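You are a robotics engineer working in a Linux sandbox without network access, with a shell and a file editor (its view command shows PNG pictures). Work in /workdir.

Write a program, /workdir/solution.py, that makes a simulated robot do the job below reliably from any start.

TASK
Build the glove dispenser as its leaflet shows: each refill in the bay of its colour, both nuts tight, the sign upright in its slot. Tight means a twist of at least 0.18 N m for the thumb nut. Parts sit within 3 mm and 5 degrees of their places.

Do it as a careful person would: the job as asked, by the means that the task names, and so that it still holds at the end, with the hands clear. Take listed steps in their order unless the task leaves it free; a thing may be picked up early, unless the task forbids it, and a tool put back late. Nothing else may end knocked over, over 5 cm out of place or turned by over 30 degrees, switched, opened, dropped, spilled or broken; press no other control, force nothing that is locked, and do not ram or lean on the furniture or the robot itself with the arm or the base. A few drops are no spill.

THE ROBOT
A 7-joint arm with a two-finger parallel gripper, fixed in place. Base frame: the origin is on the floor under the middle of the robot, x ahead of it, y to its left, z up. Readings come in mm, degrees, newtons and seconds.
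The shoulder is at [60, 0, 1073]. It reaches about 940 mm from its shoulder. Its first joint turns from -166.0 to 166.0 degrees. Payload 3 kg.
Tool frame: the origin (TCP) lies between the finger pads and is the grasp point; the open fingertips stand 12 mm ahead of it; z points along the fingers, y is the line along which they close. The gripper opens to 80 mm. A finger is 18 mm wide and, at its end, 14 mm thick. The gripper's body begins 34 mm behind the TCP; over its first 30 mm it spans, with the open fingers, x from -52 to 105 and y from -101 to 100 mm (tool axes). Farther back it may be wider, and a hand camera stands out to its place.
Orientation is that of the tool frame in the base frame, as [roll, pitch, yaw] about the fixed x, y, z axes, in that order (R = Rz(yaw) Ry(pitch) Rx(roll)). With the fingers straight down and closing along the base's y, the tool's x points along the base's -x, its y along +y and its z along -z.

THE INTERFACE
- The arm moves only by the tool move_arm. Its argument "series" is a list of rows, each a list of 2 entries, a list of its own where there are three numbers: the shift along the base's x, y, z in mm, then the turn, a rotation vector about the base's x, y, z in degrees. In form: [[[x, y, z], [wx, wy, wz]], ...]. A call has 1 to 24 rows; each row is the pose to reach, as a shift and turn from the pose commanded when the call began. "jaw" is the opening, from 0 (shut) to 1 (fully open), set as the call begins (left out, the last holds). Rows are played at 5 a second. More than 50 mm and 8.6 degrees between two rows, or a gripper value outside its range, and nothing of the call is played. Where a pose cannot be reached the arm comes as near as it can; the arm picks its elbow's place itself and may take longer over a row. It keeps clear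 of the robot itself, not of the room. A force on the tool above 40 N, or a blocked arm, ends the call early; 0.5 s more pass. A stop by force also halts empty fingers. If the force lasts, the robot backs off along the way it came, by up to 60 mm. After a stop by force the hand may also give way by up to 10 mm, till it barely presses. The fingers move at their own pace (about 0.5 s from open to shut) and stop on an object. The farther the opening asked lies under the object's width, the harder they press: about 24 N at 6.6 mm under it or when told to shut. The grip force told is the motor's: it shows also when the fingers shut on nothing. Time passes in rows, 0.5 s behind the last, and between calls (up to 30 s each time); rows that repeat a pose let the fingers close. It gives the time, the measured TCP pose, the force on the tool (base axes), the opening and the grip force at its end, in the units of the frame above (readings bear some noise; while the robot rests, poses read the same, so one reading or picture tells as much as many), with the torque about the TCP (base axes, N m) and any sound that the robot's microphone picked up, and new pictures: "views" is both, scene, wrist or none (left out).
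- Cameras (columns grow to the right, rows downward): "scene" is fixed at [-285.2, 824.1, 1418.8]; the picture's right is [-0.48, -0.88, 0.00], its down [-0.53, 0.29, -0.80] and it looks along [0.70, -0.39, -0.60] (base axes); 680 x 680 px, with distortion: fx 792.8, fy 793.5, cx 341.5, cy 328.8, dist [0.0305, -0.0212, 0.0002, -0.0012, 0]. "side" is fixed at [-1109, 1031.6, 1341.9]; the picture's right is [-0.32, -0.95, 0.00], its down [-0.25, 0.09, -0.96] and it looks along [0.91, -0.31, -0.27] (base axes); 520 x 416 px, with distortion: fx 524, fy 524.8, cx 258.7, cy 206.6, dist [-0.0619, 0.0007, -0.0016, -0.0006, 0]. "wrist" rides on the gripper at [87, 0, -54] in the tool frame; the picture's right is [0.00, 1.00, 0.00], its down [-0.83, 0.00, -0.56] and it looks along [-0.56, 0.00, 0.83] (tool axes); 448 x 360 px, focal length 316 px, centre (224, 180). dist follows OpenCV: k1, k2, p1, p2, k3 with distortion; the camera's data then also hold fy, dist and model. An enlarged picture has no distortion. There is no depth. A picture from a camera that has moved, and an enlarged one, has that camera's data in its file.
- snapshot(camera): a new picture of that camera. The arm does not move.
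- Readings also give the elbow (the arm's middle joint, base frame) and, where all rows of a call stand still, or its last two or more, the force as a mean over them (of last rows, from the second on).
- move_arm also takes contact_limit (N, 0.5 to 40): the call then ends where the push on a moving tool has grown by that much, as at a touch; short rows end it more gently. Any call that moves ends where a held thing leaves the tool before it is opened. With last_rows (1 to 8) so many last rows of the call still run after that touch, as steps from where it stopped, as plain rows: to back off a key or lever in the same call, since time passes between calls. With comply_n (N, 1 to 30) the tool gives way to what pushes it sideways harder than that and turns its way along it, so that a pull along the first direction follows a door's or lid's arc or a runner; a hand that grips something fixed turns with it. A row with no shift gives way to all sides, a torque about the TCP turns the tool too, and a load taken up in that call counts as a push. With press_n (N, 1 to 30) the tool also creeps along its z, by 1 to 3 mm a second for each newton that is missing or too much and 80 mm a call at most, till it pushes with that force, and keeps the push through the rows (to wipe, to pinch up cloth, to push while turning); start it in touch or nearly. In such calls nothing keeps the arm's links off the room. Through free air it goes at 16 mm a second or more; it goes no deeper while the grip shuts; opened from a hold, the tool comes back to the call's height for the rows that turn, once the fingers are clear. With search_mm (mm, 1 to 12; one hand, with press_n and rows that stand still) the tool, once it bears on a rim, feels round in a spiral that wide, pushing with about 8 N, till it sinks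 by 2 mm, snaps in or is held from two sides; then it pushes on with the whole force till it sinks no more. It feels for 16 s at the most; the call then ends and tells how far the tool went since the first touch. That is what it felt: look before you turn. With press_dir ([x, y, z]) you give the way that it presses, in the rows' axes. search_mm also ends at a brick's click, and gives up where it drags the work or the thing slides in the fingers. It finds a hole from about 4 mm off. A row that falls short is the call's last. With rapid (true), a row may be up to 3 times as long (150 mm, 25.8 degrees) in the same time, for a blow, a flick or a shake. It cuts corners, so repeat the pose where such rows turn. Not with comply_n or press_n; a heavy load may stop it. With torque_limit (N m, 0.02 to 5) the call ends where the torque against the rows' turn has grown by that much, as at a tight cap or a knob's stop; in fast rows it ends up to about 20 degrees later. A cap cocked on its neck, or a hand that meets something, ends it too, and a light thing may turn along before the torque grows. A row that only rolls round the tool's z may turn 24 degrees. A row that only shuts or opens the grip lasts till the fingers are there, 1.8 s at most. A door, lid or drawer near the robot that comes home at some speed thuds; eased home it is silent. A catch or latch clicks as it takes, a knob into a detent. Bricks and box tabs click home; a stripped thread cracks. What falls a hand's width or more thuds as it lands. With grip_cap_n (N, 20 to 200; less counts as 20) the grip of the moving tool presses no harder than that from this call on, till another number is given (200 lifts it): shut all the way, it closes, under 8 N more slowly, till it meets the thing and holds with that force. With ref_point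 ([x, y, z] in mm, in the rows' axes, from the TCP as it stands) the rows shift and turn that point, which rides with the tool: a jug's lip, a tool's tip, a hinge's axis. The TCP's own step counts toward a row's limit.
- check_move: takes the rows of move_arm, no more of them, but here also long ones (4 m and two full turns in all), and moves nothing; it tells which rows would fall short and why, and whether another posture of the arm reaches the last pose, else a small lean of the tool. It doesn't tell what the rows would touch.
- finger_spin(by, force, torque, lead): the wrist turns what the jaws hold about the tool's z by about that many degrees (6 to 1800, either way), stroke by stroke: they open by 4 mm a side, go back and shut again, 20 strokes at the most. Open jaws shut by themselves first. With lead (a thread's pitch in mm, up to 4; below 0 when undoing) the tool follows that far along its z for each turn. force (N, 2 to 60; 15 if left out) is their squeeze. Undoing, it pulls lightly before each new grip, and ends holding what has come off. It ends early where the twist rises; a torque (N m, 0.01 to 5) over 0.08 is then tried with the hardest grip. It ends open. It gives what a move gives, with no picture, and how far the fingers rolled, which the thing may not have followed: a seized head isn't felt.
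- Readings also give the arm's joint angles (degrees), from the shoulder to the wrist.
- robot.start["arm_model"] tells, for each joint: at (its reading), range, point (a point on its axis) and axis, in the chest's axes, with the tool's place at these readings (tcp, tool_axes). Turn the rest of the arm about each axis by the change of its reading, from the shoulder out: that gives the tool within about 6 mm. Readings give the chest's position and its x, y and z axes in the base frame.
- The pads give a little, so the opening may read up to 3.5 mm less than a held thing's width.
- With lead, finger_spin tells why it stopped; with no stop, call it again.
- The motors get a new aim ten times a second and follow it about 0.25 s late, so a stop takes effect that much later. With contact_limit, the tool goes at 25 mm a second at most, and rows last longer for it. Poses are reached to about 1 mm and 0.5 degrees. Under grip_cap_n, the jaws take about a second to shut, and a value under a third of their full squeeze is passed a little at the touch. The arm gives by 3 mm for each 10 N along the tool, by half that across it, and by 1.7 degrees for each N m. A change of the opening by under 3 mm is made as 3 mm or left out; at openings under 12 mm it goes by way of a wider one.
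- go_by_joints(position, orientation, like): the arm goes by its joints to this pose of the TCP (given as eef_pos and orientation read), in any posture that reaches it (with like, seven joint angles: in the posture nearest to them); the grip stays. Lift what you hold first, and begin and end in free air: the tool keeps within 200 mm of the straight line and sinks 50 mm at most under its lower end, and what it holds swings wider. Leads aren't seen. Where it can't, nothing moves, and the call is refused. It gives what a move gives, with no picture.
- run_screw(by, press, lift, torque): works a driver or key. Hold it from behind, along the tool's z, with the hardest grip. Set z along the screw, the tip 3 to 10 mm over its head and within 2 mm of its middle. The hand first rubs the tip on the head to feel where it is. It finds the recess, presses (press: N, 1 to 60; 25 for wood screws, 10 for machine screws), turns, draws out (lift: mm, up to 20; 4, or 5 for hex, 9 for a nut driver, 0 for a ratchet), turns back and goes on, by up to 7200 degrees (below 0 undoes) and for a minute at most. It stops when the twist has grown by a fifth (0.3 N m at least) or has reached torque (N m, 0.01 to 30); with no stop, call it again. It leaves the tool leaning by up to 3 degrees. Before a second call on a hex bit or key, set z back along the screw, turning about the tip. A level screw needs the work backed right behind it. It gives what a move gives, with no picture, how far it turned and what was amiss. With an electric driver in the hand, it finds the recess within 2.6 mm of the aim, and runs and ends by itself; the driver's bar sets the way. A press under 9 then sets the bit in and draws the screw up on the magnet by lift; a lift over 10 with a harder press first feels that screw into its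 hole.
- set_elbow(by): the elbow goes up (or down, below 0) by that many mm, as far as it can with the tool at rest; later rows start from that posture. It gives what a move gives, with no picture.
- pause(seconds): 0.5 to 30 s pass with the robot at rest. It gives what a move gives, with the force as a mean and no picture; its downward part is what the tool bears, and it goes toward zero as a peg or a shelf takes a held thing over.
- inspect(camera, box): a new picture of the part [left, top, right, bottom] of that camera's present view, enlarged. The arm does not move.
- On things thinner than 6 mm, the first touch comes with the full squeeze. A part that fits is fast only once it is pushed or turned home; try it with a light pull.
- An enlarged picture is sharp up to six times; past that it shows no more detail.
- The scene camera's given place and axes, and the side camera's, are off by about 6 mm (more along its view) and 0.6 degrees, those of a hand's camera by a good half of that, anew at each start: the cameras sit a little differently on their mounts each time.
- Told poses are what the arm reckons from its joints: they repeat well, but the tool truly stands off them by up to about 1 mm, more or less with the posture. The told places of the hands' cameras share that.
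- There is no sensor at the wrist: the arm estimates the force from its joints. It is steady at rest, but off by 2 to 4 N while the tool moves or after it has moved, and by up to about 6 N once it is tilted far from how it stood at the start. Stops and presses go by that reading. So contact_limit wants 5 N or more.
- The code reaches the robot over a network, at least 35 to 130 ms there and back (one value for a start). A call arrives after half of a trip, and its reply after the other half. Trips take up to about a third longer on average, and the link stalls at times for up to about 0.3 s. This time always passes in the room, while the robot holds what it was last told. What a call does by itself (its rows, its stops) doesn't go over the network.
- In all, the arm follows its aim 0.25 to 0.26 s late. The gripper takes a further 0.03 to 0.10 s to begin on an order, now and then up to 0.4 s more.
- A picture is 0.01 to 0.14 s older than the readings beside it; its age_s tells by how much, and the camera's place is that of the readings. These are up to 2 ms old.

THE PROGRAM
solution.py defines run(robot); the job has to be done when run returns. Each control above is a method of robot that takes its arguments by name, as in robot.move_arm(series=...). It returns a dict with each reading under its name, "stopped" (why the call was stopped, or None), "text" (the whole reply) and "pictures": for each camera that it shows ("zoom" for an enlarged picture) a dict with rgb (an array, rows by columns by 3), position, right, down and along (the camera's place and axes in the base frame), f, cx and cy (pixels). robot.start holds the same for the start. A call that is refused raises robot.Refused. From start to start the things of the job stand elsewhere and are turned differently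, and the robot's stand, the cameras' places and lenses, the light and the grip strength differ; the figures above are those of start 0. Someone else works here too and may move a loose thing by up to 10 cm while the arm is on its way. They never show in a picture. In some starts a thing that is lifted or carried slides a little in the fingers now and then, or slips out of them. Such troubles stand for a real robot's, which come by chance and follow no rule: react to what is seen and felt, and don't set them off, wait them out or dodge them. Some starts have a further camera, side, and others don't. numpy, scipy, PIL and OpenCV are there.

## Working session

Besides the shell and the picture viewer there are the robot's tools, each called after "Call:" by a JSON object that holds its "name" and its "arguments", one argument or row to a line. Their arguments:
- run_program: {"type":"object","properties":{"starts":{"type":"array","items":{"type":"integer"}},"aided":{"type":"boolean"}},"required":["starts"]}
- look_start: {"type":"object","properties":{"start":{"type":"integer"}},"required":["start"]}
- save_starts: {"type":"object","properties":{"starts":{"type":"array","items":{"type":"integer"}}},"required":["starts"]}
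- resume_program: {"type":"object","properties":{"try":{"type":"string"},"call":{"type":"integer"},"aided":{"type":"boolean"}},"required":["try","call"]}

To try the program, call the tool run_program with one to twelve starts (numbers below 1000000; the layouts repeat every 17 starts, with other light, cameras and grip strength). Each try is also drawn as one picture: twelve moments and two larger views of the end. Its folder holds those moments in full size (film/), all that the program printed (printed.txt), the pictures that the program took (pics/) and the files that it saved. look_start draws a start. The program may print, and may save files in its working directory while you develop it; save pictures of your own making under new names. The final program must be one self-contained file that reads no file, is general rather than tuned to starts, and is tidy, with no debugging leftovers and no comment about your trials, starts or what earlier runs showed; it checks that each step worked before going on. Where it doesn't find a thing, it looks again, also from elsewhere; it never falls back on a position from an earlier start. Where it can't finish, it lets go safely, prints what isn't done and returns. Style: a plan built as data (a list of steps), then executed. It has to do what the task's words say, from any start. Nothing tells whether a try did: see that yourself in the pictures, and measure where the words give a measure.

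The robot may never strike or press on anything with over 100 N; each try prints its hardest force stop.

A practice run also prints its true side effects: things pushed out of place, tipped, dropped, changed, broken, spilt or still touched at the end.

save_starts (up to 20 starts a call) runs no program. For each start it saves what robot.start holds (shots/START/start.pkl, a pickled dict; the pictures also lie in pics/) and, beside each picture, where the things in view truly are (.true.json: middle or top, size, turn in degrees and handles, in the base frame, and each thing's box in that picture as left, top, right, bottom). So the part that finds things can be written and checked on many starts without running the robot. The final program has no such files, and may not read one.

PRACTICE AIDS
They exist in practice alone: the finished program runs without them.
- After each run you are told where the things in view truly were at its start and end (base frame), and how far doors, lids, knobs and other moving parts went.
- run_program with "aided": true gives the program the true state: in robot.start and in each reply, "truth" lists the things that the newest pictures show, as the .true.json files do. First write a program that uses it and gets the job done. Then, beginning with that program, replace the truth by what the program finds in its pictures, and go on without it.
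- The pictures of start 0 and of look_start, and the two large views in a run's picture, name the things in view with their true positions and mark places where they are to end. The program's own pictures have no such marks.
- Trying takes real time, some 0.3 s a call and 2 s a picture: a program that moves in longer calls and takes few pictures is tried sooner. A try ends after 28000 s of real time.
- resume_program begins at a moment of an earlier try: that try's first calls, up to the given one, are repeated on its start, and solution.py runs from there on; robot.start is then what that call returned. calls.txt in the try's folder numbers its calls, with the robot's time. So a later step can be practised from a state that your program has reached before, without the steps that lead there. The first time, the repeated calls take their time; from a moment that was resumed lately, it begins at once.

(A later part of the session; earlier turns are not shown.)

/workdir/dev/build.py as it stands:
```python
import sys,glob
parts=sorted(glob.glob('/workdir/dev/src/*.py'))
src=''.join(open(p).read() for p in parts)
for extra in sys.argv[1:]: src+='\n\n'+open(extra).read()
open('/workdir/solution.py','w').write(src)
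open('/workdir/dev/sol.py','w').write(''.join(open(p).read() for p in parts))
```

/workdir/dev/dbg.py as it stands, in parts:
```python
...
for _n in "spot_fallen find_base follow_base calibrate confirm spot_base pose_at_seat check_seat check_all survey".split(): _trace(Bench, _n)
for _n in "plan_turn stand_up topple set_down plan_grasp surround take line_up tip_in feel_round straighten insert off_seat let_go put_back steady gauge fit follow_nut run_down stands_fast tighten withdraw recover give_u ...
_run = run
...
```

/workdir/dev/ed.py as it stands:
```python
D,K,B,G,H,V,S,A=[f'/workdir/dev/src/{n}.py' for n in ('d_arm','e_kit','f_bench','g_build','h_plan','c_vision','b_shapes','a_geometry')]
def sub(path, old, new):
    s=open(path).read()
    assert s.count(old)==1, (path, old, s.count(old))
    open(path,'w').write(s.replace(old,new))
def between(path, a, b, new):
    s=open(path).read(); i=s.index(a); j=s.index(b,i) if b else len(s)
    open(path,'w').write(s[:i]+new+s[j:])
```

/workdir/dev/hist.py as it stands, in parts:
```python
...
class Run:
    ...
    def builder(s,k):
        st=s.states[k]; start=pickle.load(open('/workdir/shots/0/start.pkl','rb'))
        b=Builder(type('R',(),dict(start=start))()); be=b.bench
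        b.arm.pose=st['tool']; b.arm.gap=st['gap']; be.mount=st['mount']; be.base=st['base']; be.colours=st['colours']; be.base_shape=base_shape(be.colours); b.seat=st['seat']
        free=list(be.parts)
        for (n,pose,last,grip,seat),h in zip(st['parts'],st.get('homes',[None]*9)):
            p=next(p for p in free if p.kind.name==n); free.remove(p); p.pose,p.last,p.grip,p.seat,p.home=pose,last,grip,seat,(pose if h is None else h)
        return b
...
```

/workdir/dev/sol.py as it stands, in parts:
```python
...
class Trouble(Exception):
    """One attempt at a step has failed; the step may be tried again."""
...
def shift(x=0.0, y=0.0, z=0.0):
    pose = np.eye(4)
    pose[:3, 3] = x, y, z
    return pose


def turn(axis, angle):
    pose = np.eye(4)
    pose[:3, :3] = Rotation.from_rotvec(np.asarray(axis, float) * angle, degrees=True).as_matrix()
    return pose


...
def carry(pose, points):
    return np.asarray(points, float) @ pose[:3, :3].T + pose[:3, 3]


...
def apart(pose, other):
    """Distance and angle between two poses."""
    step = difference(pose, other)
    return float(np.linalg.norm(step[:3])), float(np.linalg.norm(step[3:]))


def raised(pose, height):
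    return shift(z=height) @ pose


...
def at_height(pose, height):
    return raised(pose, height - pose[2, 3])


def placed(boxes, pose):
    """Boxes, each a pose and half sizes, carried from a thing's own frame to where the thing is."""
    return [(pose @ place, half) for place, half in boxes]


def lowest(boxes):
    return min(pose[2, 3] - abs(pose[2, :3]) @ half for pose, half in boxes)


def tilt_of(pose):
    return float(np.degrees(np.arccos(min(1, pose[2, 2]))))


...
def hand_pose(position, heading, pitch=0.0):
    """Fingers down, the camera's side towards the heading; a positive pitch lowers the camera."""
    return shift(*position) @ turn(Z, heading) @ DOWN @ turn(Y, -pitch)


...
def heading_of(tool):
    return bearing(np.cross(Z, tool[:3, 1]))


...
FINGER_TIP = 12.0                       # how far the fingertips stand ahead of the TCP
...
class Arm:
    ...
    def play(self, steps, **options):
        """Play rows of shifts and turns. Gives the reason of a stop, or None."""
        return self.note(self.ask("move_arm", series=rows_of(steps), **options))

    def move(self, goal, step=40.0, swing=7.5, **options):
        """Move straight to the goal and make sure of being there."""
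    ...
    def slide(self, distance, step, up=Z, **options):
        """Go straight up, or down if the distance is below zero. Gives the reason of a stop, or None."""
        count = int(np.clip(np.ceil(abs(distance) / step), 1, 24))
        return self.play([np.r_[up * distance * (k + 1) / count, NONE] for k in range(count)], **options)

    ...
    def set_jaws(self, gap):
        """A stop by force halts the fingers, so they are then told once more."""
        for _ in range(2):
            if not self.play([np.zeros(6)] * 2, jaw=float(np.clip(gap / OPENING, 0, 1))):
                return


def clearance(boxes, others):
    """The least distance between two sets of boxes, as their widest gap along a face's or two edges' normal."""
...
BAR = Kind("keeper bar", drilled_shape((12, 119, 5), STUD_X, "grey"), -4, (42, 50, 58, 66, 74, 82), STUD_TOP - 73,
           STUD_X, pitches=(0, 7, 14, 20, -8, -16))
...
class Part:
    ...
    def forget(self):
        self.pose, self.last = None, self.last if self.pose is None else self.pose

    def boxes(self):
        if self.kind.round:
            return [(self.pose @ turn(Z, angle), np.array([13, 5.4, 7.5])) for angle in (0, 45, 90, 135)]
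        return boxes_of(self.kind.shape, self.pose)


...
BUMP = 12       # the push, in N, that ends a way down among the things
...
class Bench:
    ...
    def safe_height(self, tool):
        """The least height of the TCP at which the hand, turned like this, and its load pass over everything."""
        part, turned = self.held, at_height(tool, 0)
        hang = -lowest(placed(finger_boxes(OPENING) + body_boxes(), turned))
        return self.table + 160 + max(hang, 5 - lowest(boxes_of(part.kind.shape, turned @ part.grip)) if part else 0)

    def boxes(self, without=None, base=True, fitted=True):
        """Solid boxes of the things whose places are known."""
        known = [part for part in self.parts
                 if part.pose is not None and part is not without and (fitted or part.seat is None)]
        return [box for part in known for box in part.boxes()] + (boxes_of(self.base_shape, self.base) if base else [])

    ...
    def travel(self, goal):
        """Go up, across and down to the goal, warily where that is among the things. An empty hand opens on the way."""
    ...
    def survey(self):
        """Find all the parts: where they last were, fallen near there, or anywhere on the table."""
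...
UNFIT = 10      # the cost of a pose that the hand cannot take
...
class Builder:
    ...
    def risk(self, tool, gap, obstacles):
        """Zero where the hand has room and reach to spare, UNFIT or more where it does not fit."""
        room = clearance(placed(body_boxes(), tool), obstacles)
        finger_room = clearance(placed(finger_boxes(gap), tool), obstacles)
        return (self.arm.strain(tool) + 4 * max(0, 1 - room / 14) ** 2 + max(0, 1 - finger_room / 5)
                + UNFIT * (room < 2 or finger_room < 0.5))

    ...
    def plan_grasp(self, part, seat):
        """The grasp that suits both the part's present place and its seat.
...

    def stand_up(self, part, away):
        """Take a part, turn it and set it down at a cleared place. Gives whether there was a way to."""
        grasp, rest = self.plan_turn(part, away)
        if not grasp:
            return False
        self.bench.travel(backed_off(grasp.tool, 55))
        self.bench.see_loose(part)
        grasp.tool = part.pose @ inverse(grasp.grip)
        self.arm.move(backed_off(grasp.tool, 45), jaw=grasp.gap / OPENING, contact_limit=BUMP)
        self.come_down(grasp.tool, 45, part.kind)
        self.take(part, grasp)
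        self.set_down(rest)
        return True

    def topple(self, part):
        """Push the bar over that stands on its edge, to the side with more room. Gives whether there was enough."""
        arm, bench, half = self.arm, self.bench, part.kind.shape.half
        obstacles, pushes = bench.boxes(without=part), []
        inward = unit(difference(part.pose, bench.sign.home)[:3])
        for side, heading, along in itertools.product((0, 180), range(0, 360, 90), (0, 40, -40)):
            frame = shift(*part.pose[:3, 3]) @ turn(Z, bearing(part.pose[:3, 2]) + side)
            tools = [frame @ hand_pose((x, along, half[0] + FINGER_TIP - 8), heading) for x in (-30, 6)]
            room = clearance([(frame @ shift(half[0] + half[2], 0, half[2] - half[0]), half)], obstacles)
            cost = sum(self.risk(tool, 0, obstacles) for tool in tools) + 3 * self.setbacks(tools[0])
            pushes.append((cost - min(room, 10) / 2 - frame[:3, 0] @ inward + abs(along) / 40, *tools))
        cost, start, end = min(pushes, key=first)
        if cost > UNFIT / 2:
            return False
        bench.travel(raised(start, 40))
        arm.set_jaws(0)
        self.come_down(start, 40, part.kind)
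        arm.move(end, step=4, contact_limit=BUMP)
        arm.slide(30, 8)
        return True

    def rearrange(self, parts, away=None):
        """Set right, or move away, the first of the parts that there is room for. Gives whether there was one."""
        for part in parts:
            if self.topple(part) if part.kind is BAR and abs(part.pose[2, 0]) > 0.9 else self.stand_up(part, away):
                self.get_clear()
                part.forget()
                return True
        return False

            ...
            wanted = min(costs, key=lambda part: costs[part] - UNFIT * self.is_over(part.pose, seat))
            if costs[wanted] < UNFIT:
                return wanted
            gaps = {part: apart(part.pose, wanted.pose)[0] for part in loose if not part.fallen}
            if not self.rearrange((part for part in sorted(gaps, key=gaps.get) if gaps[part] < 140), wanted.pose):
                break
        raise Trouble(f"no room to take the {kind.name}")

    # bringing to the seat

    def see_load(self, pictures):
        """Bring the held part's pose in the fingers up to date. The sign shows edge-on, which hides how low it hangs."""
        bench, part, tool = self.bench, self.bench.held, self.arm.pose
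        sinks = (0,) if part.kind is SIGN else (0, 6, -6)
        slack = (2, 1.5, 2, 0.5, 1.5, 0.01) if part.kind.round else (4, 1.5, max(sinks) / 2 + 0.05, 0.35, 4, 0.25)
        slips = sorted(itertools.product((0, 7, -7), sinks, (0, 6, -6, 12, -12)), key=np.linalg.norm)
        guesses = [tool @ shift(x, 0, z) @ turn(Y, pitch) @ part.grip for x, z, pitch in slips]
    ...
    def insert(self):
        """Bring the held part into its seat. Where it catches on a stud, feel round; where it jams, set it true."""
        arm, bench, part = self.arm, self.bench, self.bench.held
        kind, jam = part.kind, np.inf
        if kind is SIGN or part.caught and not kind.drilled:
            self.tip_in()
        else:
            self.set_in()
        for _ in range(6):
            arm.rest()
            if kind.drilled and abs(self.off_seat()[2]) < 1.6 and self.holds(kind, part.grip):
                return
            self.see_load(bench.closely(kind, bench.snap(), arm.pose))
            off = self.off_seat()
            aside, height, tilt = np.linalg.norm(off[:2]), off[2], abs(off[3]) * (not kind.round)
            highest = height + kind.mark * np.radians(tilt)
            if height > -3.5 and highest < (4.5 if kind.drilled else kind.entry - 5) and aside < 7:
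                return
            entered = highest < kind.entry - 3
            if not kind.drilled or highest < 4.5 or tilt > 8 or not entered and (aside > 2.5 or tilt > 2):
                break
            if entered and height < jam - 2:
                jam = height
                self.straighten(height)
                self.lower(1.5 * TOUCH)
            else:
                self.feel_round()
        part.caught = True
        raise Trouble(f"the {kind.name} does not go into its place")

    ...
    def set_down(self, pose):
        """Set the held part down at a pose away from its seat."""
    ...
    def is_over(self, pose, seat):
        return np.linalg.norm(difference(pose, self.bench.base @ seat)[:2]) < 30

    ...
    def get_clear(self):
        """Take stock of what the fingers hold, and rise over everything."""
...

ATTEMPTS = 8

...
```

```bash
cd /workdir && cat dev/src/c_vision.py; cat dev/hist.py; cat dev/inj.py
```

```text
# ---------------------------------------------------------------- pictures

HUES = {"orange": (25, 22), "green": (140, 28), "teal": (182, 24), "blue": (222, 24)}


class Picture:
    """An undistorted picture, with its camera's pose and the boxes of the fingers in it."""

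    def __init__(self, data, mount=np.eye(4), fingers=()):
        self.told = shift(*data["position"])
        self.told[:3, :3] = Rotation.from_matrix(np.array([data["right"], data["down"], data["along"]]).T).as_matrix()
        self.camera = self.told @ mount
        self.focus, self.middle = data["f"], np.array([data["cx"], data["cy"]]) - 0.5
        self.size = np.array(data["rgb"].shape[1::-1])
        self.fingers = list(fingers)
        self.image = cv2.GaussianBlur(data["rgb"].astype(np.float32), (0, 0), 0.7)
        self.grain = max(0.5, float(np.median(np.abs(self.image[1:] - self.image[:-1]))))
        self._colours = {}

    @property
    def eye(self):
        return self.camera[:3, 3]

    def project(self, points):
        """Pixels and depths of points."""
        local = carry(inverse(self.camera), points)
        depth = np.maximum(local[..., 2], 1e-3)
        return self.middle + self.focus * local[..., :2] / depth[..., None], depth

    def ray(self, pixel):
        return self.camera[:3, :3] @ np.r_[(pixel - self.middle) / self.focus, 1]

    def shows(self, points, boxes=()):
        """Which points lie within the picture and behind none of the boxes or fingers."""
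        pixels, depth = self.project(points)
        free = (depth > 10) & np.all((pixels > 3) & (pixels < self.size - 4), axis=1)
        for pose, half in list(boxes) + self.fingers:
            back = inverse(pose)
            start = carry(back, points)
            way = unit(carry(back, self.eye) - start) + 1e-9
            low, high = (0.1 - half - start) / way, (half - 0.1 - start) / way
            leave = np.maximum(low, high).min(1)
            free &= (leave < np.minimum(low, high).max(1)) | (leave < 0.5)
        return free

    def read(self, layer, pixels):
        pixels = np.atleast_2d(pixels).astype(np.float32)
        pixels = pixels[None] if pixels.ndim == 2 else pixels
        return cv2.remap(layer, pixels, None, cv2.INTER_LINEAR, borderMode=cv2.BORDER_REPLICATE)

    def colour(self, name):
        """How well each pixel has the named colour, from 0 to 1."""
        if not self._colours:
            soft = cv2.GaussianBlur(self.image, (0, 0), 0.8) + 3
            tint = (soft / soft.mean(2, keepdims=True))[::4, ::4].reshape(-1, 3)
            greyish = tint[np.ptp(tint, axis=1) < 0.3]
            cast = np.median(greyish, 0) if len(greyish) > 0.08 * len(tint) else np.ones(3)
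            hue, purity, value = cv2.split(cv2.cvtColor((soft / cast).astype(np.float32), cv2.COLOR_RGB2HSV))
            usual = np.median(value)
            for colour, (middle, spread) in HUES.items():
                least = 0.62 if colour == "orange" else 0.3
                akin = ramp(abs(wrap(hue - middle)), spread + 6, spread - 6)
                self._colours[colour] = akin * ramp(purity, least, least + 0.12)
            self._colours["grey"] = ramp(purity, 0.36, 0.22)
            self._colours["white"] = self._colours["grey"] * ramp(value, min(0.7 * usual, 35), min(1.5 * usual, 70))
            self._colours["black"] = ramp(purity, 0.42, 0.27) * ramp(value, 2.2 * usual, 1.5 * usual)
        return self._colours[name]


def ramp(values, low, high):
    return np.clip((values - low) / (high - low), 0, 1).astype(np.float32)


def boxes_of(shape, pose):
    return placed(shape.solids, pose)


# ---------------------------------------------------------------- fitting a shape to pictures

RADII = (4, 2.5, 1.5, 0.9, 0.6)     # how far round its edges a shape's image is sought, pass by pass


@dataclass
class Fit:
    pose: np.ndarray
    support: float = 0.0        # share of the visible edges that the pictures bear out
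    colour: float = 0.0         # share of the visible spots that have the right colour
    seen: float = 0.0           # share of the edges facing the camera that are in view
    information: np.ndarray = field(default_factory=lambda: np.eye(6) * 1e-6)

    @property
    def score(self):
        return self.support + 0.5 * self.colour


class Matches:
    """For the visible edge points of a posed shape, the nearest strong edge in a picture."""

    def __init__(self, picture, shape, pose, boxes, radius, doubt=np.eye(6) * 9):
        local, tangents, dark, curves, probes = shape.edges_from(carry(inverse(pose), picture.eye))
        points = carry(pose, local)
        pixels, depth = picture.project(points)
        along = picture.project(carry(pose, local + tangents * 0.1))[0] - pixels
        stretch = np.linalg.norm(along, axis=1) * 10
        keep = picture.shows(carry(pose, probes), list(boxes) + boxes_of(shape, pose))
        keep &= stretch * depth > 0.15 * picture.focus
        self.picture, self.seen = picture, keep.mean() if len(keep) else 0.0
        self.local, self.count = local[keep], int(keep.sum())
        if not self.count:
            return
        pixels, along, curves = pixels[keep], unit(along[keep]), curves[keep]
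        self.normal = along[:, ::-1] * [-1, 1]
        self.scale = picture.focus / depth[keep]
        darker = np.sign(((picture.project(carry(pose, local + dark * 0.1))[0][keep] - pixels) * self.normal).sum(1))
        possible = 2.5 * np.linalg.norm(self.sensitivity(pose)[1] @ doubt, axis=1) + 0.3 * self.scale
        self.window = np.clip(np.minimum(radius * self.scale, possible), 1.6, 60)
        offset, strength = self.search(pixels, along, darker)
        self.target = pixels + offset[:, None] * self.normal
        self.firmness = ramp(strength, 1.5 * picture.grain, 5 * picture.grain)
        self.share = np.minimum(1, 4 / np.bincount(curves)[curves])
        self.length = np.sqrt(self.share) * np.minimum(1, stretch[keep] / self.scale)
        self.near = abs(offset) < np.maximum(0.9, 0.5 * self.scale)

    def search(self, pixels, along, darker):
        steps = np.arange(-np.ceil(self.window.max()) - 1, np.ceil(self.window.max()) + 1.1, 0.5)
        line = pixels[:, None] + steps[None, :, None] * self.normal[:, None]
        profile = sum(self.picture.read(self.picture.image, line + k * along[:, None]) for k in (-1.3, 0, 1.3)) / 3
        slope = profile[:, 2:] - profile[:, :-2]
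        strength = np.where(darker[:, None] * slope.sum(2) > 0, 0, np.sqrt((slope ** 2).mean(2)))
        before, here, after = strength[:, :-2], strength[:, 1:-1], strength[:, 2:]
        distance = steps[2:-2] / self.window[:, None]
        peaks = (here >= before) & (here > after) & (abs(distance) <= 1)
        best = np.arange(len(pixels)), np.argmax(peaks * np.sqrt(here) * np.exp(-0.5 * distance ** 2), axis=1)
        bend = np.minimum(before[best] - 2 * here[best] + after[best], -1e-6)
        offset = steps[2:-2][best[1]] + np.clip(0.25 * (before[best] - after[best]) / bend, -0.5, 0.5)
        return offset, here[best] * peaks[best]

    def sensitivity(self, pose):
        """The points' pixels, and how they move across their edges with a shift and a turn of the thing."""
        points = carry(pose, self.local)
        pixels, depth = self.picture.project(points)
        inward = -((pixels - self.picture.middle) * self.normal).sum(1)
        gradient = np.column_stack([self.normal * self.picture.focus, inward]) / depth[:, None]
        gradient = gradient @ self.picture.camera[:3, :3].T
        return pixels, np.hstack([gradient, np.cross(points - pose[:3, 3], gradient) * np.pi / 180])

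    def equations(self, pose):
        """Weighted Jacobian and residuals."""
        pixels, jacobian = self.sensitivity(pose)
        residual = ((pixels - self.target) * self.normal).sum(1)
        robust = 1 / (1 + (residual / (0.3 * self.window)) ** 2) ** 2
        weight = np.sqrt(robust * self.firmness * self.share) / np.hypot(0.45, 0.15 * self.scale)
        return jacobian * weight[:, None], residual * weight


def colour_agreement(picture, shape, pose, boxes):
    points = carry(pose, np.reshape([spot[0] for spot in shape.spots], (-1, 3)))
    faces = np.reshape([spot[1] for spot in shape.spots], (-1, 3)) @ pose[:3, :3].T
    names = np.array([spot[2] for spot in shape.spots])
    shown = picture.shows(points, list(boxes) + boxes_of(shape, pose))
    shown &= (unit(picture.eye - points) * faces).sum(1) > 0.33
    votes = [picture.read(picture.colour(name), picture.project(points[shown & (names == name)])[0]).mean()
             for name in set(names[shown])]
    return float(np.mean(votes)) if votes else 0.5


def fit_shape(pictures, shape, guess, slack, boxes=(), radii=RADII, axes=np.eye(3)):
    """Refine a pose. slack is how far it may leave the guess, in shifts and turns along the axes."""
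    pose = guess.copy()
    prior = np.kron(np.eye(2), axes.T) / np.array(slack, float)[:, None]
    for radius in radii:
        matches = [m for m in (Matches(p, shape, pose, boxes, radius, np.linalg.inv(prior)) for p in pictures) if m.count]
        if sum(m.count for m in matches) < 12:
            return Fit(guess)
        for _ in range(3):
            rows = [m.equations(pose) for m in matches] + [(prior, prior @ difference(guess, pose))]
            jacobian, residual = np.vstack([r[0] for r in rows]), np.concatenate([r[1] for r in rows])
            information = jacobian.T @ jacobian
            step = -np.linalg.solve(information, jacobian.T @ residual)
            position = pose[:3, 3] + step[:3]
            pose = turn(step[3:], 1.0) @ pose
            pose[:3, 3] = position
    support = sum((m.length * m.near * m.firmness).sum() for m in matches) / sum(m.length.sum() for m in matches)
    return Fit(pose, float(support), colour_agreement(pictures[0], shape, pose, boxes),
               max(m.seen for m in matches), information)


def best_fit(pictures, shape, guesses, slack, boxes, enough, radii=RADII, axes=np.eye(3)):
    """The best fit from several guesses, the first being the likeliest; ends at one that is borne out well enough."""
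    best = fit_shape(pictures, shape, guesses[0], slack, boxes, [radius for radius in radii if radius <= 1.5], axes)
    for guess in guesses:
        fit = fit_shape(pictures, shape, guess, slack, boxes, radii, axes)
        if fit.support > best.support + (0.02 if apart(fit.pose, best.pose)[0] > 1 else -0.02):
            best = fit
        if best.support > enough:
            break
    return best


def near(pose, step):
    """A pose and its neighbours on the table."""
    return [pose @ shift(x, y) for x, y in itertools.product((0, step, -step), repeat=2)]


# ---------------------------------------------------------------- searching a picture

def colour_patches(picture, colour, bridge):
    """Middles and areas of a colour's patches on a level plane 1 mm under the eye; small gaps are bridged."""
    mask = (picture.colour(colour) > 0.4).astype(np.uint8)
    count, groups = cv2.connectedComponents(cv2.dilate(mask, np.ones((bridge, bridge))))
    for number in range(1, count):
        hull = cv2.convexHull(cv2.findNonZero(mask * (groups == number)))[:, 0]
        rays = np.array([picture.ray(pixel) for pixel in hull])
        if cv2.contourArea(hull) > 15 and rays[:, 2].max() < -0.1:
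            moments = cv2.moments((rays[:, :2] / -rays[:, 2:] * 1000).astype(np.float32))
            yield colour, np.array([moments["m10"], moments["m01"]]) / moments["m00"] / 1000, moments["m00"] / 1e6


def label_rows(picture):
    """Guesses of the base's pose and of its bays' colours, from three coloured labels in a row."""
    guesses = []
    for bridge in (31, 21, 13, 7, 3):
        for trio in itertools.product(*(colour_patches(picture, colour, bridge) for colour in REFILL_COLOURS)):
            for left, middle, right in itertools.permutations(trio):
                drop = 2 * BAY_PITCH / max(np.linalg.norm(right[1] - left[1]), 1e-6)
                if (drop < 1500 and np.linalg.norm(left[1] + right[1] - 2 * middle[1]) * drop < 16
                        and all(150 < patch[2] * drop ** 2 < 1200 for patch in trio)):
                    row = picture.eye + np.r_[(left[1] + middle[1] + right[1]) / 3, -1] * drop
                    pose = shift(*row) @ turn(Z, bearing(right[1] - left[1])) @ shift(0, -LABEL_Y, -0.8)
                    if all(apart(pose, other)[0] > 5 for other, _ in guesses):
                        guesses.append((pose, (left[0], middle[0], right[0])))
    return guesses


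class TopView:
    """A picture laid flat on level planes over a square of the table, as layers of edges and colours."""

    def __init__(self, picture, middle, half, cell):
        self.picture, self.cell = picture, cell
        steps = np.arange(-half, half + cell, cell)
        self.grid = np.dstack(np.meshgrid(middle[0] + steps, middle[1] + steps))
        self.layers = {}

    def layer(self, height, name):
        if (height, name) not in self.layers:
            pixels, depth = self.picture.project(np.dstack([self.grid, np.full(self.grid.shape[:2], height)]))
            inside = ((depth > 10) & np.all((pixels > 1) & (pixels < self.picture.size - 2), axis=2)).astype(np.float32)
            pixels = np.clip(pixels, -1, 2000)
            if name == "edges":
                blur = max(0.3, 0.45 * self.cell * self.picture.focus / max(self.picture.eye[2] - height, 50))
                flat = np.sqrt(self.picture.read(cv2.GaussianBlur(self.picture.image, (0, 0), blur), pixels))
                gx, gy = cv2.Sobel(flat, -1, 1, 0), cv2.Sobel(flat, -1, 0, 1)
                power = (gx ** 2 + gy ** 2).mean(2) + 4.0
                layers = [(gx ** 2 - gy ** 2).mean(2) / power, 2 * (gx * gy).mean(2) / power,
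                          gx.mean(2) / np.sqrt(power), gy.mean(2) / np.sqrt(power)]
            else:
                layers = [self.picture.read(self.picture.colour(name), pixels)]
            self.layers[height, name] = [layer * inside for layer in layers]
        return self.layers[height, name]

    def scores(self, terms, angle, margin):
        """The sum of the terms with the thing turned by an angle, for each place of its origin."""
        spin = turn(Z, angle)
        size = len(self.grid) - 2 * margin
        total = np.zeros((size, size), np.float32)
        for point, name, normal, signed, weight in terms:
            column, row = np.rint(carry(spin, point)[:2] / self.cell).astype(int) + margin
            nx, ny = spin[:2, :2] @ normal[:2]
            gains = (1,) if name != "edges" else (0, 0, nx, ny) if signed else (nx * nx - ny * ny, 2 * nx * ny)
            for gain, layer in zip(gains, self.layer(2 * round(point[2] / 2), name)):
                if gain:
                    total += layer[row:row + size, column:column + size] * np.float32(gain * weight)
        return total


def search_terms(shape, rest, cell):
    """What shows from above of a thing at rest: (point, layer, edge normal, whether signed, weight)."""
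    rows, up = shape.samples(), rest[2, :3]
    upward = 0.75 * abs(up).max()
    rows = rows[np.maximum(rows[:, 6:9] @ up, rows[:, 9:12] @ up) > upward]
    curves = [rows[rows[:, 16] == number] for number in np.unique(rows[:, 16])]
    terms = []
    for curve in curves:
        count = int(np.clip(np.linalg.norm(curve[-1, :3] - curve[0, :3]) / (3 * cell) + 1, 2, 12))
        for row in curve[((np.arange(count) + 0.5) * len(curve) / count).astype(int)]:
            normal = unit(np.cross(Z, rest[:3, :3] @ row[3:6]))
            darker = np.sign(normal @ rest[:3, :3] @ row[12:15])
            terms.append([carry(rest, row[:3]), "edges", normal * (-darker or 1), bool(darker), count ** -0.5])
    total = sum(term[4] for term in terms)
    terms = [term[:4] + [term[4] / total] for term in terms]
    spots = [spot for spot in shape.spots if spot[1] @ up > upward or (spot[2] == "teal" and spot[1] @ up > -0.5)]
    return terms + [[carry(rest, point), colour, NONE, False, 0.8 / len(spots)] for point, _, colour in spots]


def search_picture(picture, shape, rests, middle, reach, period, count):
    """The likeliest poses within reach of the middle, for a thing that rests as in one of the given poses."""
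    extent = max(np.linalg.norm((abs(rest[:3, :3]) @ shape.half)[:2]) for rest in rests)
    cell = 1.5 if extent < 30 else 2.5
    margin = int(extent / cell) + 2
    view = TopView(picture, middle, reach + margin * cell, cell)
    angles = np.linspace(0, period, max(1, int(np.radians(period) * extent / (2.2 * cell))), endpoint=False)
    found = []
    for rest in rests:
        terms = search_terms(shape, rest, cell)
        best, best_angle = -np.inf, 0
        for angle in angles:
            scores = view.scores(terms, angle, margin)
            best, best_angle = np.maximum(best, scores), np.where(scores > best, angle, best_angle)
        for _ in range(count):
            row, column = np.unravel_index(np.argmax(best), best.shape)
            pose = shift(*view.grid[row + margin, column + margin]) @ turn(Z, best_angle[row, column]) @ rest
            found.append((best[row, column], pose))
            cv2.circle(best, (int(column), int(row)), int(14 / cell), 0, -1)
    return [pose for score, pose in sorted(found, key=first, reverse=True) if score >= 0.55]


import sys,glob,json,re,pickle; sys.path.insert(0,'/workdir/dev')
import sol
from sol import *
np.set_printoptions(precision=2,suppress=True,linewidth=200)
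class Run:
    def __init__(s,name):
        s.dir=f'/workdir/runs/{name}'; s.states=pickle.load(open(s.dir+'/states.pkl','rb'))
        calls=[int(l.split()[0]) for l in open(s.dir+'/calls.txt') if 'snapshot' in l or 'inspect' in l]
        files=sorted((f for f in glob.glob(s.dir+'/pics/*.png') if '/000_' not in f),key=lambda f:int(f.split('/')[-1].split('_')[0]))
        s.files=dict(zip(calls,files)); s.log=open(s.dir+'/printed.txt').read().splitlines()
        s.info={}; cur=''; phase=''; true={}
        for l in s.log:
            if l.startswith('> fit '): cur=l[6:]
            if l.startswith('> '): phase=l[2:].split()[0]
            m=re.match(r'\s+TRUE (.*?) \[(.*?)\] (\S+) (\S+)',l)
            if m: true[m[1]]=(np.array(m[2].split(','),float),float(m[3]),float(m[4]))
            m=re.match(r' FIT(\d+) ',l)
            if m: s.info[int(m[1])]=dict(cur=cur,phase=phase,true=dict(true),line=l)
    def data(s,n):
        f=s.files[n]; d=json.load(open(f[:-3]+'json')); d['rgb']=cv2.imread(f)[...,::-1].copy(); return d
    def pics(s,k):
        out=[]
        for n,cam,fing in s.states[k]['pics']:
            p=Picture(s.data(n),fingers=fing); p.camera=cam; out.append(p)
        return out
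    def builder(s,k):
        st=s.states[k]; start=pickle.load(open('/workdir/shots/0/start.pkl','rb'))
        b=Builder(type('R',(),dict(start=start))()); be=b.bench
        b.arm.pose=st['tool']; b.arm.gap=st['gap']; be.mount=st['mount']; be.base=st['base']; be.colours=st['colours']; be.base_shape=base_shape(be.colours); b.seat=st['seat']
        free=list(be.parts)
        for (n,pose,last,grip,seat),h in zip(st['parts'],st.get('homes',[None]*9)):
            p=next(p for p in free if p.kind.name==n); free.remove(p); p.pose,p.last,p.grip,p.seat,p.home=pose,last,grip,seat,(pose if h is None else h)
        return b
def overlay(pic, shape, pose, boxes, k=1.4):
    im = cv2.resize((255 * (np.clip(pic.image[..., ::-1], 0, 255) / 255.) ** .7).astype(np.uint8), None, fx=k, fy=k, interpolation=cv2.INTER_CUBIC)
    m = Matches(pic, shape, pose, boxes, 0.6)
    if m.count:
        for u, ok in zip(pic.project(carry(pose, m.local))[0], m.near * m.firmness):
            cv2.circle(im, tuple((((u + .5) * k - .5) * 8).astype(int).tolist()), 7, (0, 255, 0) if ok > .5 else (0, 0, 255), -1, cv2.LINE_AA, 3)
    return im
_line_up = Builder.line_up
def line_up(self):
    if "rng" not in CUR:
        rng = CUR["rng"] = np.random.default_rng(int(abs(np.sum(CUR["spy"].start["pictures"]["wrist"]["rgb"]))))
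        CUR["drops"] = {rng.choice([0, 1]), rng.choice([2, 3, 4]), rng.choice([5, 5, 6, 7])}
    rng, arm, bench = CUR["rng"], self.arm, self.bench
    n = sum(p.seat is not None for p in bench.parts)
    if n in CUR["drops"]:
        CUR["drops"].discard(n)
        goal = self.over_seat(CARRY - carry(self.seat, bench.held.kind.foot)[2])
        poses = arm.path(at_height(arm.pose, goal[2, 3]), goal, 5, 2)
        share = rng.uniform(0.0, 1.0); pose = poses[int(share * len(poses))]
        a = rng.uniform(0, 2 * np.pi); tilt = rng.uniform(3, 22)
        pose = pose @ turn([np.cos(a), 0.4 * np.sin(a), 0], tilt)
        print("> INJECT", bench.held.kind.name, round(share, 2), round(tilt))
        bench.travel(pose); arm.set_jaws(80); arm.set_jaws(0)
        raise Trouble("injected drop")
    return _line_up(self)
Builder.line_up = line_up
```

```bash
cd /workdir && cat > /tmp/e5.py <<'EOF'
import sys; sys.path.insert(0,'/workdir/dev')
from ed import *
sub(A,'''def tilt_of(pose):''','''def highest(boxes):
    return max(pose[2, 3] + abs(pose[2, :3]) @ half for pose, half in boxes)


def tilt_of(pose):''')
between(G,'''    def rearrange(self, parts, away=None):''','''    # bringing to the seat''','''    def drag(self, part):
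        """Press on a part that lies flat and pull it to where it has more room. Gives whether there was a way to."""
        arm, bench, half = self.arm, self.bench, part.kind.shape.half
        own, flatness = [(part.pose, half)], abs(part.pose[2, half.argmin()])
        top = part.pose[:3, 3] + Z * (half.min() / max(flatness, 0.7) + FINGER_TIP)
        if flatness < 0.7 or any(np.linalg.norm(top - tool[:3, 3]) < 5 for tool in self.blocked):
            return False
        obstacles, pulls = [box for box in bench.boxes(without=part) if highest([box]) > lowest(own) + 3], []
        for way in range(0, 360, 20):
            path = [shift(*carry(turn(Z, way), X * far)) for far in range(3, 31, 3)]
            gain = np.mean([clearance(placed(own, step), obstacles) for step in path]) - clearance(own, obstacles)
            for heading, pitch in itertools.product(range(0, 360, 30), (0, 15, -20)) if gain > 2 else ():
                start = hand_pose(top, heading, pitch)
                cost = max(self.risk(tool, 0, obstacles) for tool in (start, path[-1] @ start))
                if cost < UNFIT:
                    pulls.append((cost + abs(pitch) / 20 - gain / 2, start, path))
        if not pulls:
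            return False
        _, start, path = min(pulls, key=first)
        self.blocked.append(start)
        bench.travel(at_height(start, bench.safe_height(start)))
        arm.set_jaws(0)
        arm.move(raised(start, 12), contact_limit=BUMP)
        if arm.slide(-24, 2, contact_limit=7):
            arm.play(map(to_twist, path), press_n=10, press_dir=[0, 0, -1])
        return self.leave(part)

    def leave(self, part):
        """Rise from a part that has been moved, and that has now to be found anew."""
        self.get_clear()
        part.forget()
        return True

    def right(self, part):
        on_edge = part.kind is BAR and abs(part.pose[2, 0]) > 0.9
        return self.topple(part) if on_edge else self.stand_up(part)

    def make_room(self, part, loose):
        """Pull a part into the open, or else move a neighbour away. Gives whether there was a way to."""
        gaps = {other: apart(other.pose, part.pose)[0] for other in loose if not other.fallen}
        neighbours = [other for other in sorted(gaps, key=gaps.get) if gaps[other] < 140]
        return self.drag(part) or any(self.stand_up(other, part.pose) for other in neighbours)

    def choose(self, kind, seat):
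        """A loose part of a kind that can be taken. Fallen parts are first stood up, and room is made if need be."""
        way_in = [(self.bench.base @ raised(seat, 50), kind.shape.half + Z * 50)]
        for _ in range(10):
            self.bench.survey()
            loose = sorted((part for part in self.bench.parts if part.seat is None), key=lambda part: -part.pose[2, 3])
            if any(self.right(part) for part in loose if part.fallen):
                continue
            costs = {part: UNFIT if part.fallen else self.plan_grasp(part, seat).cost
                     for part in loose if part.kind is kind}
            wanted = min(costs, key=lambda part: costs[part] - UNFIT * self.is_over(part.pose, seat))
            in_the_way = next((part for part in loose if part.fallen and clearance(part.boxes(), way_in) < 1), None)
            if costs[wanted] < UNFIT and not in_the_way:
                return wanted
            if not self.make_room(in_the_way or wanted, loose):
                break
        raise Trouble(f"no room to take the {kind.name}")

''')
sub(G,'''    def stand_up(self, part, away):''','''    def stand_up(self, part, away=None):''')
sub(G,'''        self.set_down(rest)
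        return True''','''        self.set_down(rest)
        return self.leave(part)''')
sub(G,'''        arm.slide(30, 8)
        return True''','''        arm.slide(30, 8)
        return self.leave(part)''')
sub(G,'''            highest = height + kind.mark * np.radians(tilt)
            if height > -3.5 and highest < (4.5''','''            high_end = height + kind.mark * np.radians(tilt)
            if height > -3.5 and high_end < (4.5''')
sub(G,'''entered = highest < kind.entry - 3''','''entered = high_end < kind.entry - 3''')
sub(G,'''or highest < 4.5 or''','''or high_end < 4.5 or''')
sub(H,'ATTEMPTS = 8','ATTEMPTS = 12')
sub('/workdir/dev/dbg.py','"plan_turn stand_up topple','"drag plan_turn stand_up topple')
EOF
python /tmp/e5.py && grep -n "highest" dev/src/*.py && python dev/build.py && grep -n "^  #37[0-9]\|^  #38[0-9]" runs/042_start97/printed.txt | cut -c1-200
```

```text
dev/src/a_geometry.py:113:def highest(boxes):
dev/src/g_build.py:212:        obstacles, pulls = [box for box in bench.boxes(without=part) if highest([box]) > lowest(own) + 3], []
483:  #371 t460 move_a 2 [[0.1, -0.0, -36.6], [-0.1, 0.0, 0.0]] {'jaw': 0.72, 'contact_limit': 12} -> [202.7, 720.5, 814.6] F[0.0, 0.4, -0.3] g57.8/0.1 q[62, 54, 22, 78, -23, 52, 47] 
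484:  #372 t461 pause   {'seconds': 0.5} -> [202.6, 720.4, 814.7] F[0.0, 0.5, -0.3] g57.8/0.1 q[62, 54, 22, 78, -23, 52, 47] 
486:  #374 t463 move_a 5 [[-0.0, -0.0, -24.2], [0.0, 0.0, 0.0]] {'contact_limit': 7} -> [201.8, 720.4, 790.1] F[-1.1, -0.6, -0.3] g57.8/0.1 q[63, 57, 21, 77, -23, 50, 47] 
488:  #375 t465 move_a 2 [[0.0, 0.0, 0.0], [0.0, 0.0, 0.0]] {'jaw': 0.0} -> [201.7, 720.4, 790.3] F[-1.4, -0.5, -0.4] g40.0/29.6 q[63, 57, 21, 77, -23, 50, 47] 
489:  #376 t466 move_a 5 [[0.0, 0.0, 25.0], [0.0, 0.0, 0.0]]  -> [202.4, 719.8, 815.2] F[0.1, -0.2, -2.4] g40.0/30.0 q[62, 54, 22, 78, -23, 52, 46] 
491:  #377 t468 move_a 6 [[0.0, 0.0, 136.1], [0.0, 0.0, 0.0]]  -> [201.5, 720.1, 952.5] F[-1.1, -0.6, -0.1] g0.0/24.0 q[61, 43, 25, 77, -18, 64, 44] stopped in row 6: the held thing left the tool; the
495:  #378 t469 pause   {'seconds': 0.5} -> [201.6, 720.1, 952.4] F[-1.1, -0.6, -0.4] g0.0/23.2 q[61, 43, 25, 77, -18, 64, 44] 
496:  #379 t470 move_a 2 [[0.0, 0.0, 0.0], [0.0, 0.0, 0.0]] {'jaw': 0.15} -> [201.6, 720.1, 952.3] F[-1.1, -0.6, -0.4] g12.1/0.1 q[61, 43, 25, 77, -18, 64, 44] 
497:  #380 t471 move_a 1 [[0.0, 0.0, 5.0], [0.0, 0.0, 0.0]]  -> [201.4, 720.0, 957.6] F[-0.8, -0.1, -0.4] g12.1/0.1 q[61, 42, 25, 77, -18, 64, 44] 
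500:  #381 t475 move_a 14 [[278.5, -424.4, 63.8], [-9.4, 11.1, -8.5]] {'jaw': 1.0} -> [479.8, 295.8, 1021.8] F[-1.2, 0.0, -0.6] g79.9/0.0 q[20, 5, 15, 117, -1, 72, 1] 
501:  #382 t476 pause   {'seconds': 0.5} -> [479.6, 295.7, 1021.7] F[-1.2, 0.0, -0.4] g79.9/0.1 q[20, 5, 15, 117, -1, 72, 1] 
505:  #386 t479 move_a 7 [[40.9, -38.3, 68.4], [1.6, -1.0, 44.9]] {'jaw': 1.0} -> [520.6, 257.3, 1090.1] F[-0.1, 0.0, -1.4] g79.9/0.0 q[18, 1, 15, 114, -10, 74, -44] 
506:  #387 t480 pause   {'seconds': 0.5} -> [520.5, 257.4, 1089.8] F[-0.2, 0.1, -1.4] g79.9/0.2 q[18, 1, 15, 114, -10, 74, -44] 
507:  #388 t482 pause   {'seconds': 0.5} -> [520.5, 257.4, 1089.9] F[-0.2, 0.0, -1.3] g79.9/0.1 q[18, 1, 15, 114, -10, 74, -44] 
```

Call:
{"name": "save_starts", "arguments": {
  "starts": [97]
}}

```text
shots/97: start.pkl, pics/000_scene.true.json, pics/000_wrist.true.json, pics/000_side.true.json
```

```bash
cd /workdir && python dev/mkresume.py 042_start97 49 7 shots/97/start.pkl && python dev/build.py dev/dbg.py /tmp/res.py && cat > /tmp/t97.py <<'EOF'
import sys,time; sys.path.insert(0,'/workdir/dev')
from hist import *
r=Run('042_start97'); b=r.builder(56)
p=[p for p in b.bench.parts if p.kind.name=='orange refill'][0]; p.pose=r.states[56]['result']
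class Stop(Exception): pass
def tr(goal): print('travel',goal[:3,3],heading_of(goal)); print(b.blocked[-1]); raise Stop
b.bench.travel=tr
t=time.time()
try: print(b.drag(p))
except Stop: print(time.time()-t)
EOF
python /tmp/t97.py
```

```text
travel [243.77 675.16 891.  ] -120.00000000000001
[[ -0.5   -0.87  -0.   243.77]
 [ -0.87   0.5    0.   675.16]
 [  0.     0.    -1.   777.9 ]
 [  0.     0.     0.     1.  ]]
0.46810293197631836
```

Call:
{"name": "resume_program", "arguments": {
  "try": "runs/042_start97",
  "call": 380
}}

```text
start 97: the program ran to its end; ended at 2074 s after 865 calls; force stops 0; side effects: none; picture: runs/044_start97/film.png
truly, at the start (base frame, mm): dispenser base middle [297.0, 554.0, 774.0], turned -155.0 degrees; side cheek middle [15.0, 692.0, 760.0], turned -47.0 degrees; side cheek middle [70.0, 634.0, 760.0], turned -47.0 degrees; blue glove refill middle [111.0, 818.0, 760.0], turned -47.0 degrees; green glove refill middle [156.0, 770.0, 760.0], turned -47.0 degrees; orange glove refill middle [202.0, 722.0, 760.0], turned -47.0 degrees; keeper bar middle [423.0, 342.0, 729.0], turned 51.0 degrees; gloves sign middle [536.0, 335.0, 791.0], turned 51.0 degrees; thumb nut middle [454.0, 240.0, 731.0], turned -39.0 degrees; thumb nut middle [416.0, 193.0, 731.0], turned -39.0 degrees; refill tray middle [100.0, 716.0, 725.0], turned -47.0 degrees; dispenser fittings tray middle [460.0, 312.0, 729.0], turned -39.0 degrees
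truly, at the end (base frame, mm): dispenser base middle [297.0, 553.0, 774.0], turned -155.0 degrees; side cheek middle [198.0, 507.0, 768.0], turned 25.0 degrees; side cheek middle [396.0, 599.0, 768.0], turned 25.0 degrees; blue glove refill middle [352.0, 578.0, 768.0], turned 25.0 degrees; green glove refill middle [298.0, 553.0, 768.0], turned 25.0 degrees; orange glove refill middle [243.0, 528.0, 768.0], turned 25.0 degrees; keeper bar middle [316.0, 513.0, 810.0], turned 25.0 degrees; gloves sign middle [329.0, 485.0, 799.0], turned -155.0 degrees; thumb nut middle [217.0, 467.0, 822.0], turned 49.0 degrees; thumb nut middle [415.0, 559.0, 822.0], turned -35.0 degrees; refill tray middle [100.0, 717.0, 725.0], turned -47.0 degrees; dispenser fittings tray middle [460.0, 312.0, 729.0], turned -39.0 degrees
truly, parts that move: upper organiser drawer slides from 0 (shut) to 145 (open) mm: 0 at the start, 0 to 0 on the way, 0 at the end; lower organiser drawer slides from 0 (shut) to 145 (open) mm: 0 at the start, 0 to 0 on the way, 0 at the end
```

```bash
cd /workdir && grep -n "^>\|^!\|FALLEN\|TURN\|press_n" runs/044_start97/printed.txt | cut -c1-260 | head -70; n=$(grep -n "> drag" runs/044_start97/printed.txt | head -1 | cut -d: -f1); sed -n "$n,+14p" runs/044_start97/printed.txt | cut -c1-330
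```

```text
2:> fit orange refill
3:> survey
8:> confirm sign
12:> confirm thumb nut
17:> confirm thumb nut
24:> spot_fallen orange refill
37: FALLEN (array([243.8 , 675.09, 745.34]), array([-0.99, -0.01, -0.16]))
39:> stand_up orange refill
40:> plan_turn orange refill
41: TURN none
42:> drag orange refill
48:  #33 t556 move_a 10 [[-15.0, 26.0, 0.0], [0.0, 0.0, 0.0]] {'press_n': 10, 'press_dir': [0, 0, -1]} -> [229.1, 702.8, 782.8] F[0.9, -0.6, 10.3] g0.0/23.3 q[58, 56, 24, 80, -27, 49, 31] 
52:> survey
56:> spot_fallen orange refill
69: FALLEN (array([235.19, 696.29, 748.97]), array([-0.96, -0.01, -0.26]))
71:> stand_up orange refill
72:> plan_turn orange refill
73: TURN none
74:> drag orange refill
80:  #54 t630 move_a 10 [[-15.0, 26.0, 0.0], [0.0, 0.0, 0.0]] {'press_n': 10, 'press_dir': [0, 0, -1]} -> [220.2, 722.5, 782.8] F[-1.6, -3.8, 12.3] g0.0/15.7 q[60, 60, 24, 74, -27, 52, 31] 
84:> survey
88:> spot_fallen orange refill
102: FALLEN (array([230.64, 717.41, 748.94]), array([-0.99, -0.01,  0.15]))
104:> stand_up orange refill
105:> plan_turn orange refill
107: TURN cost 12.72 gap 80.0 at [-12.  -0.  -0.] tool z [ 0.43  0.27 -0.86] x [-0.53 -0.69 -0.49] then z [-0.6   0.63 -0.5 ] rest [156.47 769.56 781.  ] up [ 0. -1.  0.]
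126:> take orange refill
129:> set_down
139:> let_go
144:> survey
147:> spot_fallen orange refill
161: FALLEN (array([158.9 , 767.55, 780.95]), array([ 0.,  1., -0.]))
163:> stand_up orange refill
164:> plan_turn orange refill
166: TURN cost 1.00 gap 50.0 at [-0.  0. 28.] tool z [ 0.63  0.6  -0.5 ] x [0.36 0.34 0.87] then z [ 0.36  0.35 -0.87] rest [ 15.35 688.84 759.  ] up [0. 0. 1.]
182:> take orange refill
185:> set_down
201:> let_go
206:> survey
212:> surround orange refill
226:> take orange refill
229:> line_up
232:! line_up: Trouble stopped in row 5: the held thing left the tool; the commanded pose is now the measured one
233:> recover
237:> fit orange refill
238:> survey
244:> confirm sign
248:> confirm thumb nut
253:> confirm thumb nut
261:> spot_fallen orange refill
275: FALLEN (array([ 56.19, 646.96, 742.91]), array([-1.,  0.,  0.]))
277:> stand_up orange refill
278:> plan_turn orange refill
280: TURN cost 12.57 gap 80.0 at [-12. -49.  -0.] tool z [ 0.49  0.51 -0.71] x [0.49 0.51 0.71] then z [-0.49  0.51 -0.71] rest [ 15.35 688.84 781.  ] up [ 0. -1.  0.]
292:> take orange refill
295:> set_down
298:! set_down: Trouble stopped in row 5: the held thing left the tool; the commanded pose is now the measured one
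299:> recover
304:> fit orange refill
305:> survey
311:> confirm sign
316:> confirm thumb nut
322:> confirm thumb nut
329:> spot_fallen orange refill
344: FALLEN (array([ 43.29, 629.06, 743.21]), array([-1.  ,  0.01,  0.01]))
346:> stand_up orange refill
347:> plan_turn orange refill
349: TURN cost 12.58 gap 80.0 at [-12. -49.  -0.] tool z [ 0.56  0.44 -0.7 ] x [0.54 0.44 0.71] then z [-0.49  0.51 -0.71] rest [ 15.35 688.84 781.  ] up [ 0. -1.  0.]
357:> take orange refill
360:> set_down
> drag orange refill
  #29 t545 move_a 9 [[84.5, 6.3, -81.7], [2.5, -4.1, 55.1]] {'jaw': 1.0} -> [244.4, 674.7, 890.9] F[0.2, 1.0, -0.1] g79.9/0.0 q[51, 42, 29, 90, -24, 54, 28] 
  #30 t546 move_a 2 [[0.0, 0.0, 0.0], [0.0, 0.0, 0.0]] {'jaw': 0.0} -> [244.2, 675.0, 891.0] F[0.3, 1.1, 0.1] g0.0/22.7 q[51, 42, 29, 90, -24, 54, 28] 
  #31 t551 move_a 4 [[-0.4, 0.1, -101.4], [-0.2, 0.1, -0.3]] {'contact_limit': 12} -> [243.7, 675.0, 790.1] F[0.0, -0.4, -0.7] g0.0/22.8 q[54, 52, 25, 88, -27, 46, 30] 
  #32 t553 move_a 12 [[-0.0, -0.0, -24.0], [0.0, 0.0, 0.0]] {'contact_limit': 7} -> [244.1, 675.2, 780.9] F[0.0, -1.0, 1.1] g0.0/23.3 q[54, 53, 24, 88, -28, 45, 30] stopped in row 7: the force on the tool changed by as much as was asked; the commanded pose now lies on the row's line, as far along as the tool got
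     TEXT wrist_torque: [0.21, 0.0, 0.08] | stopped in row 7: the force on the tool changed by as much as was asked; the commanded pose now lies on the row's line, as far along as the tool got
  #33 t556 move_a 10 [[-15.0, 26.0, 0.0], [0.0, 0.0, 0.0]] {'press_n': 10, 'press_dir': [0, 0, -1]} -> [229.1, 702.8, 782.8] F[0.9, -0.6, 10.3] g0.0/23.3 q[58, 56, 24, 80, -27, 49, 31] 
  #34 t557 pause   {'seconds': 0.5} -> [229.1, 702.7, 782.8] F[0.7, -0.5, 10.0] g0.0/22.4 q[58, 56, 24, 80, -27, 49, 31] 
  #35 t558 move_a 2 [[0.0, 0.0, 0.0], [0.0, 0.0, 0.0]] {'jaw': 0.15} -> [228.9, 702.9, 783.0] F[0.2, -0.2, 0.4] g12.1/0.1 q[58, 56, 24, 80, -27, 49, 30] 
  #36 t562 move_a 14 [[0.0, 0.0, 108.0], [0.0, 0.0, 0.0]]  -> [228.8, 700.8, 885.6] F[0.0, -0.8, -1.5] g12.1/0.1 q[56, 46, 27, 83, -23, 56, 29] 
> survey
  #37 t563 move_a 2 [[0.0, 0.0, 7.2], [0.0, 0.0, 0.0]]  -> [228.7, 701.0, 892.2] F[-0.5, 0.5, -1.7] g12.1/0.0 q[56, 45, 28, 83, -23, 57, 29] 
  #38 t564 move_a 5 [[-3.8, -89.7, 129.2], [-13.4, 5.5, 15.0]] {'jaw': 1.0} -> [225.0, 611.5, 1021.8] F[0.8, -0.2, -0.5] g79.6/0.0 q[48, 30, 34, 86, -15, 83, 9] 
  #39 t566 pause   {'seconds': 0.5} -> [225.2, 611.6, 1021.6] F[0.8, -0.2, -0.6] g79.6/0.0 q[48, 31, 34, 86, -15, 83, 9] 
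> spot_fallen orange refill
```

```bash
cd /workdir && grep -n "^!\|> fit\|> stand_up\|> drag\|> topple" runs/044_start97/printed.txt | cut -c1-200; python - <<'EOF'
import sys; sys.path.insert(0,'/workdir/dev')
from ed import *
sub(G,'''            arm.play(map(to_twist, path), press_n=10, press_dir=[0, 0, -1])
''','''            arm.play(map(to_twist, path), press_n=10, press_dir=[0, 0, -1])
        arm.slide(30, 8)
''')
EOF
python dev/build.py dev/dbg.py; cp -r dev/src dev/src_045
```

```text
2:> fit orange refill
39:> stand_up orange refill
42:> drag orange refill
71:> stand_up orange refill
74:> drag orange refill
104:> stand_up orange refill
163:> stand_up orange refill
232:! line_up: Trouble stopped in row 5: the held thing left the tool; the commanded pose is now the measured one
237:> fit orange refill
277:> stand_up orange refill
298:! set_down: Trouble stopped in row 5: the held thing left the tool; the commanded pose is now the measured one
304:> fit orange refill
346:> stand_up orange refill
403:> stand_up orange refill
462:! take: Trouble stopped in row 5: the held thing left the tool; the commanded pose is now the measured one
467:> fit orange refill
552:> fit keeper bar
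615:> fit left thumb nut
810:> fit right thumb nut
1030:> fit sign
```

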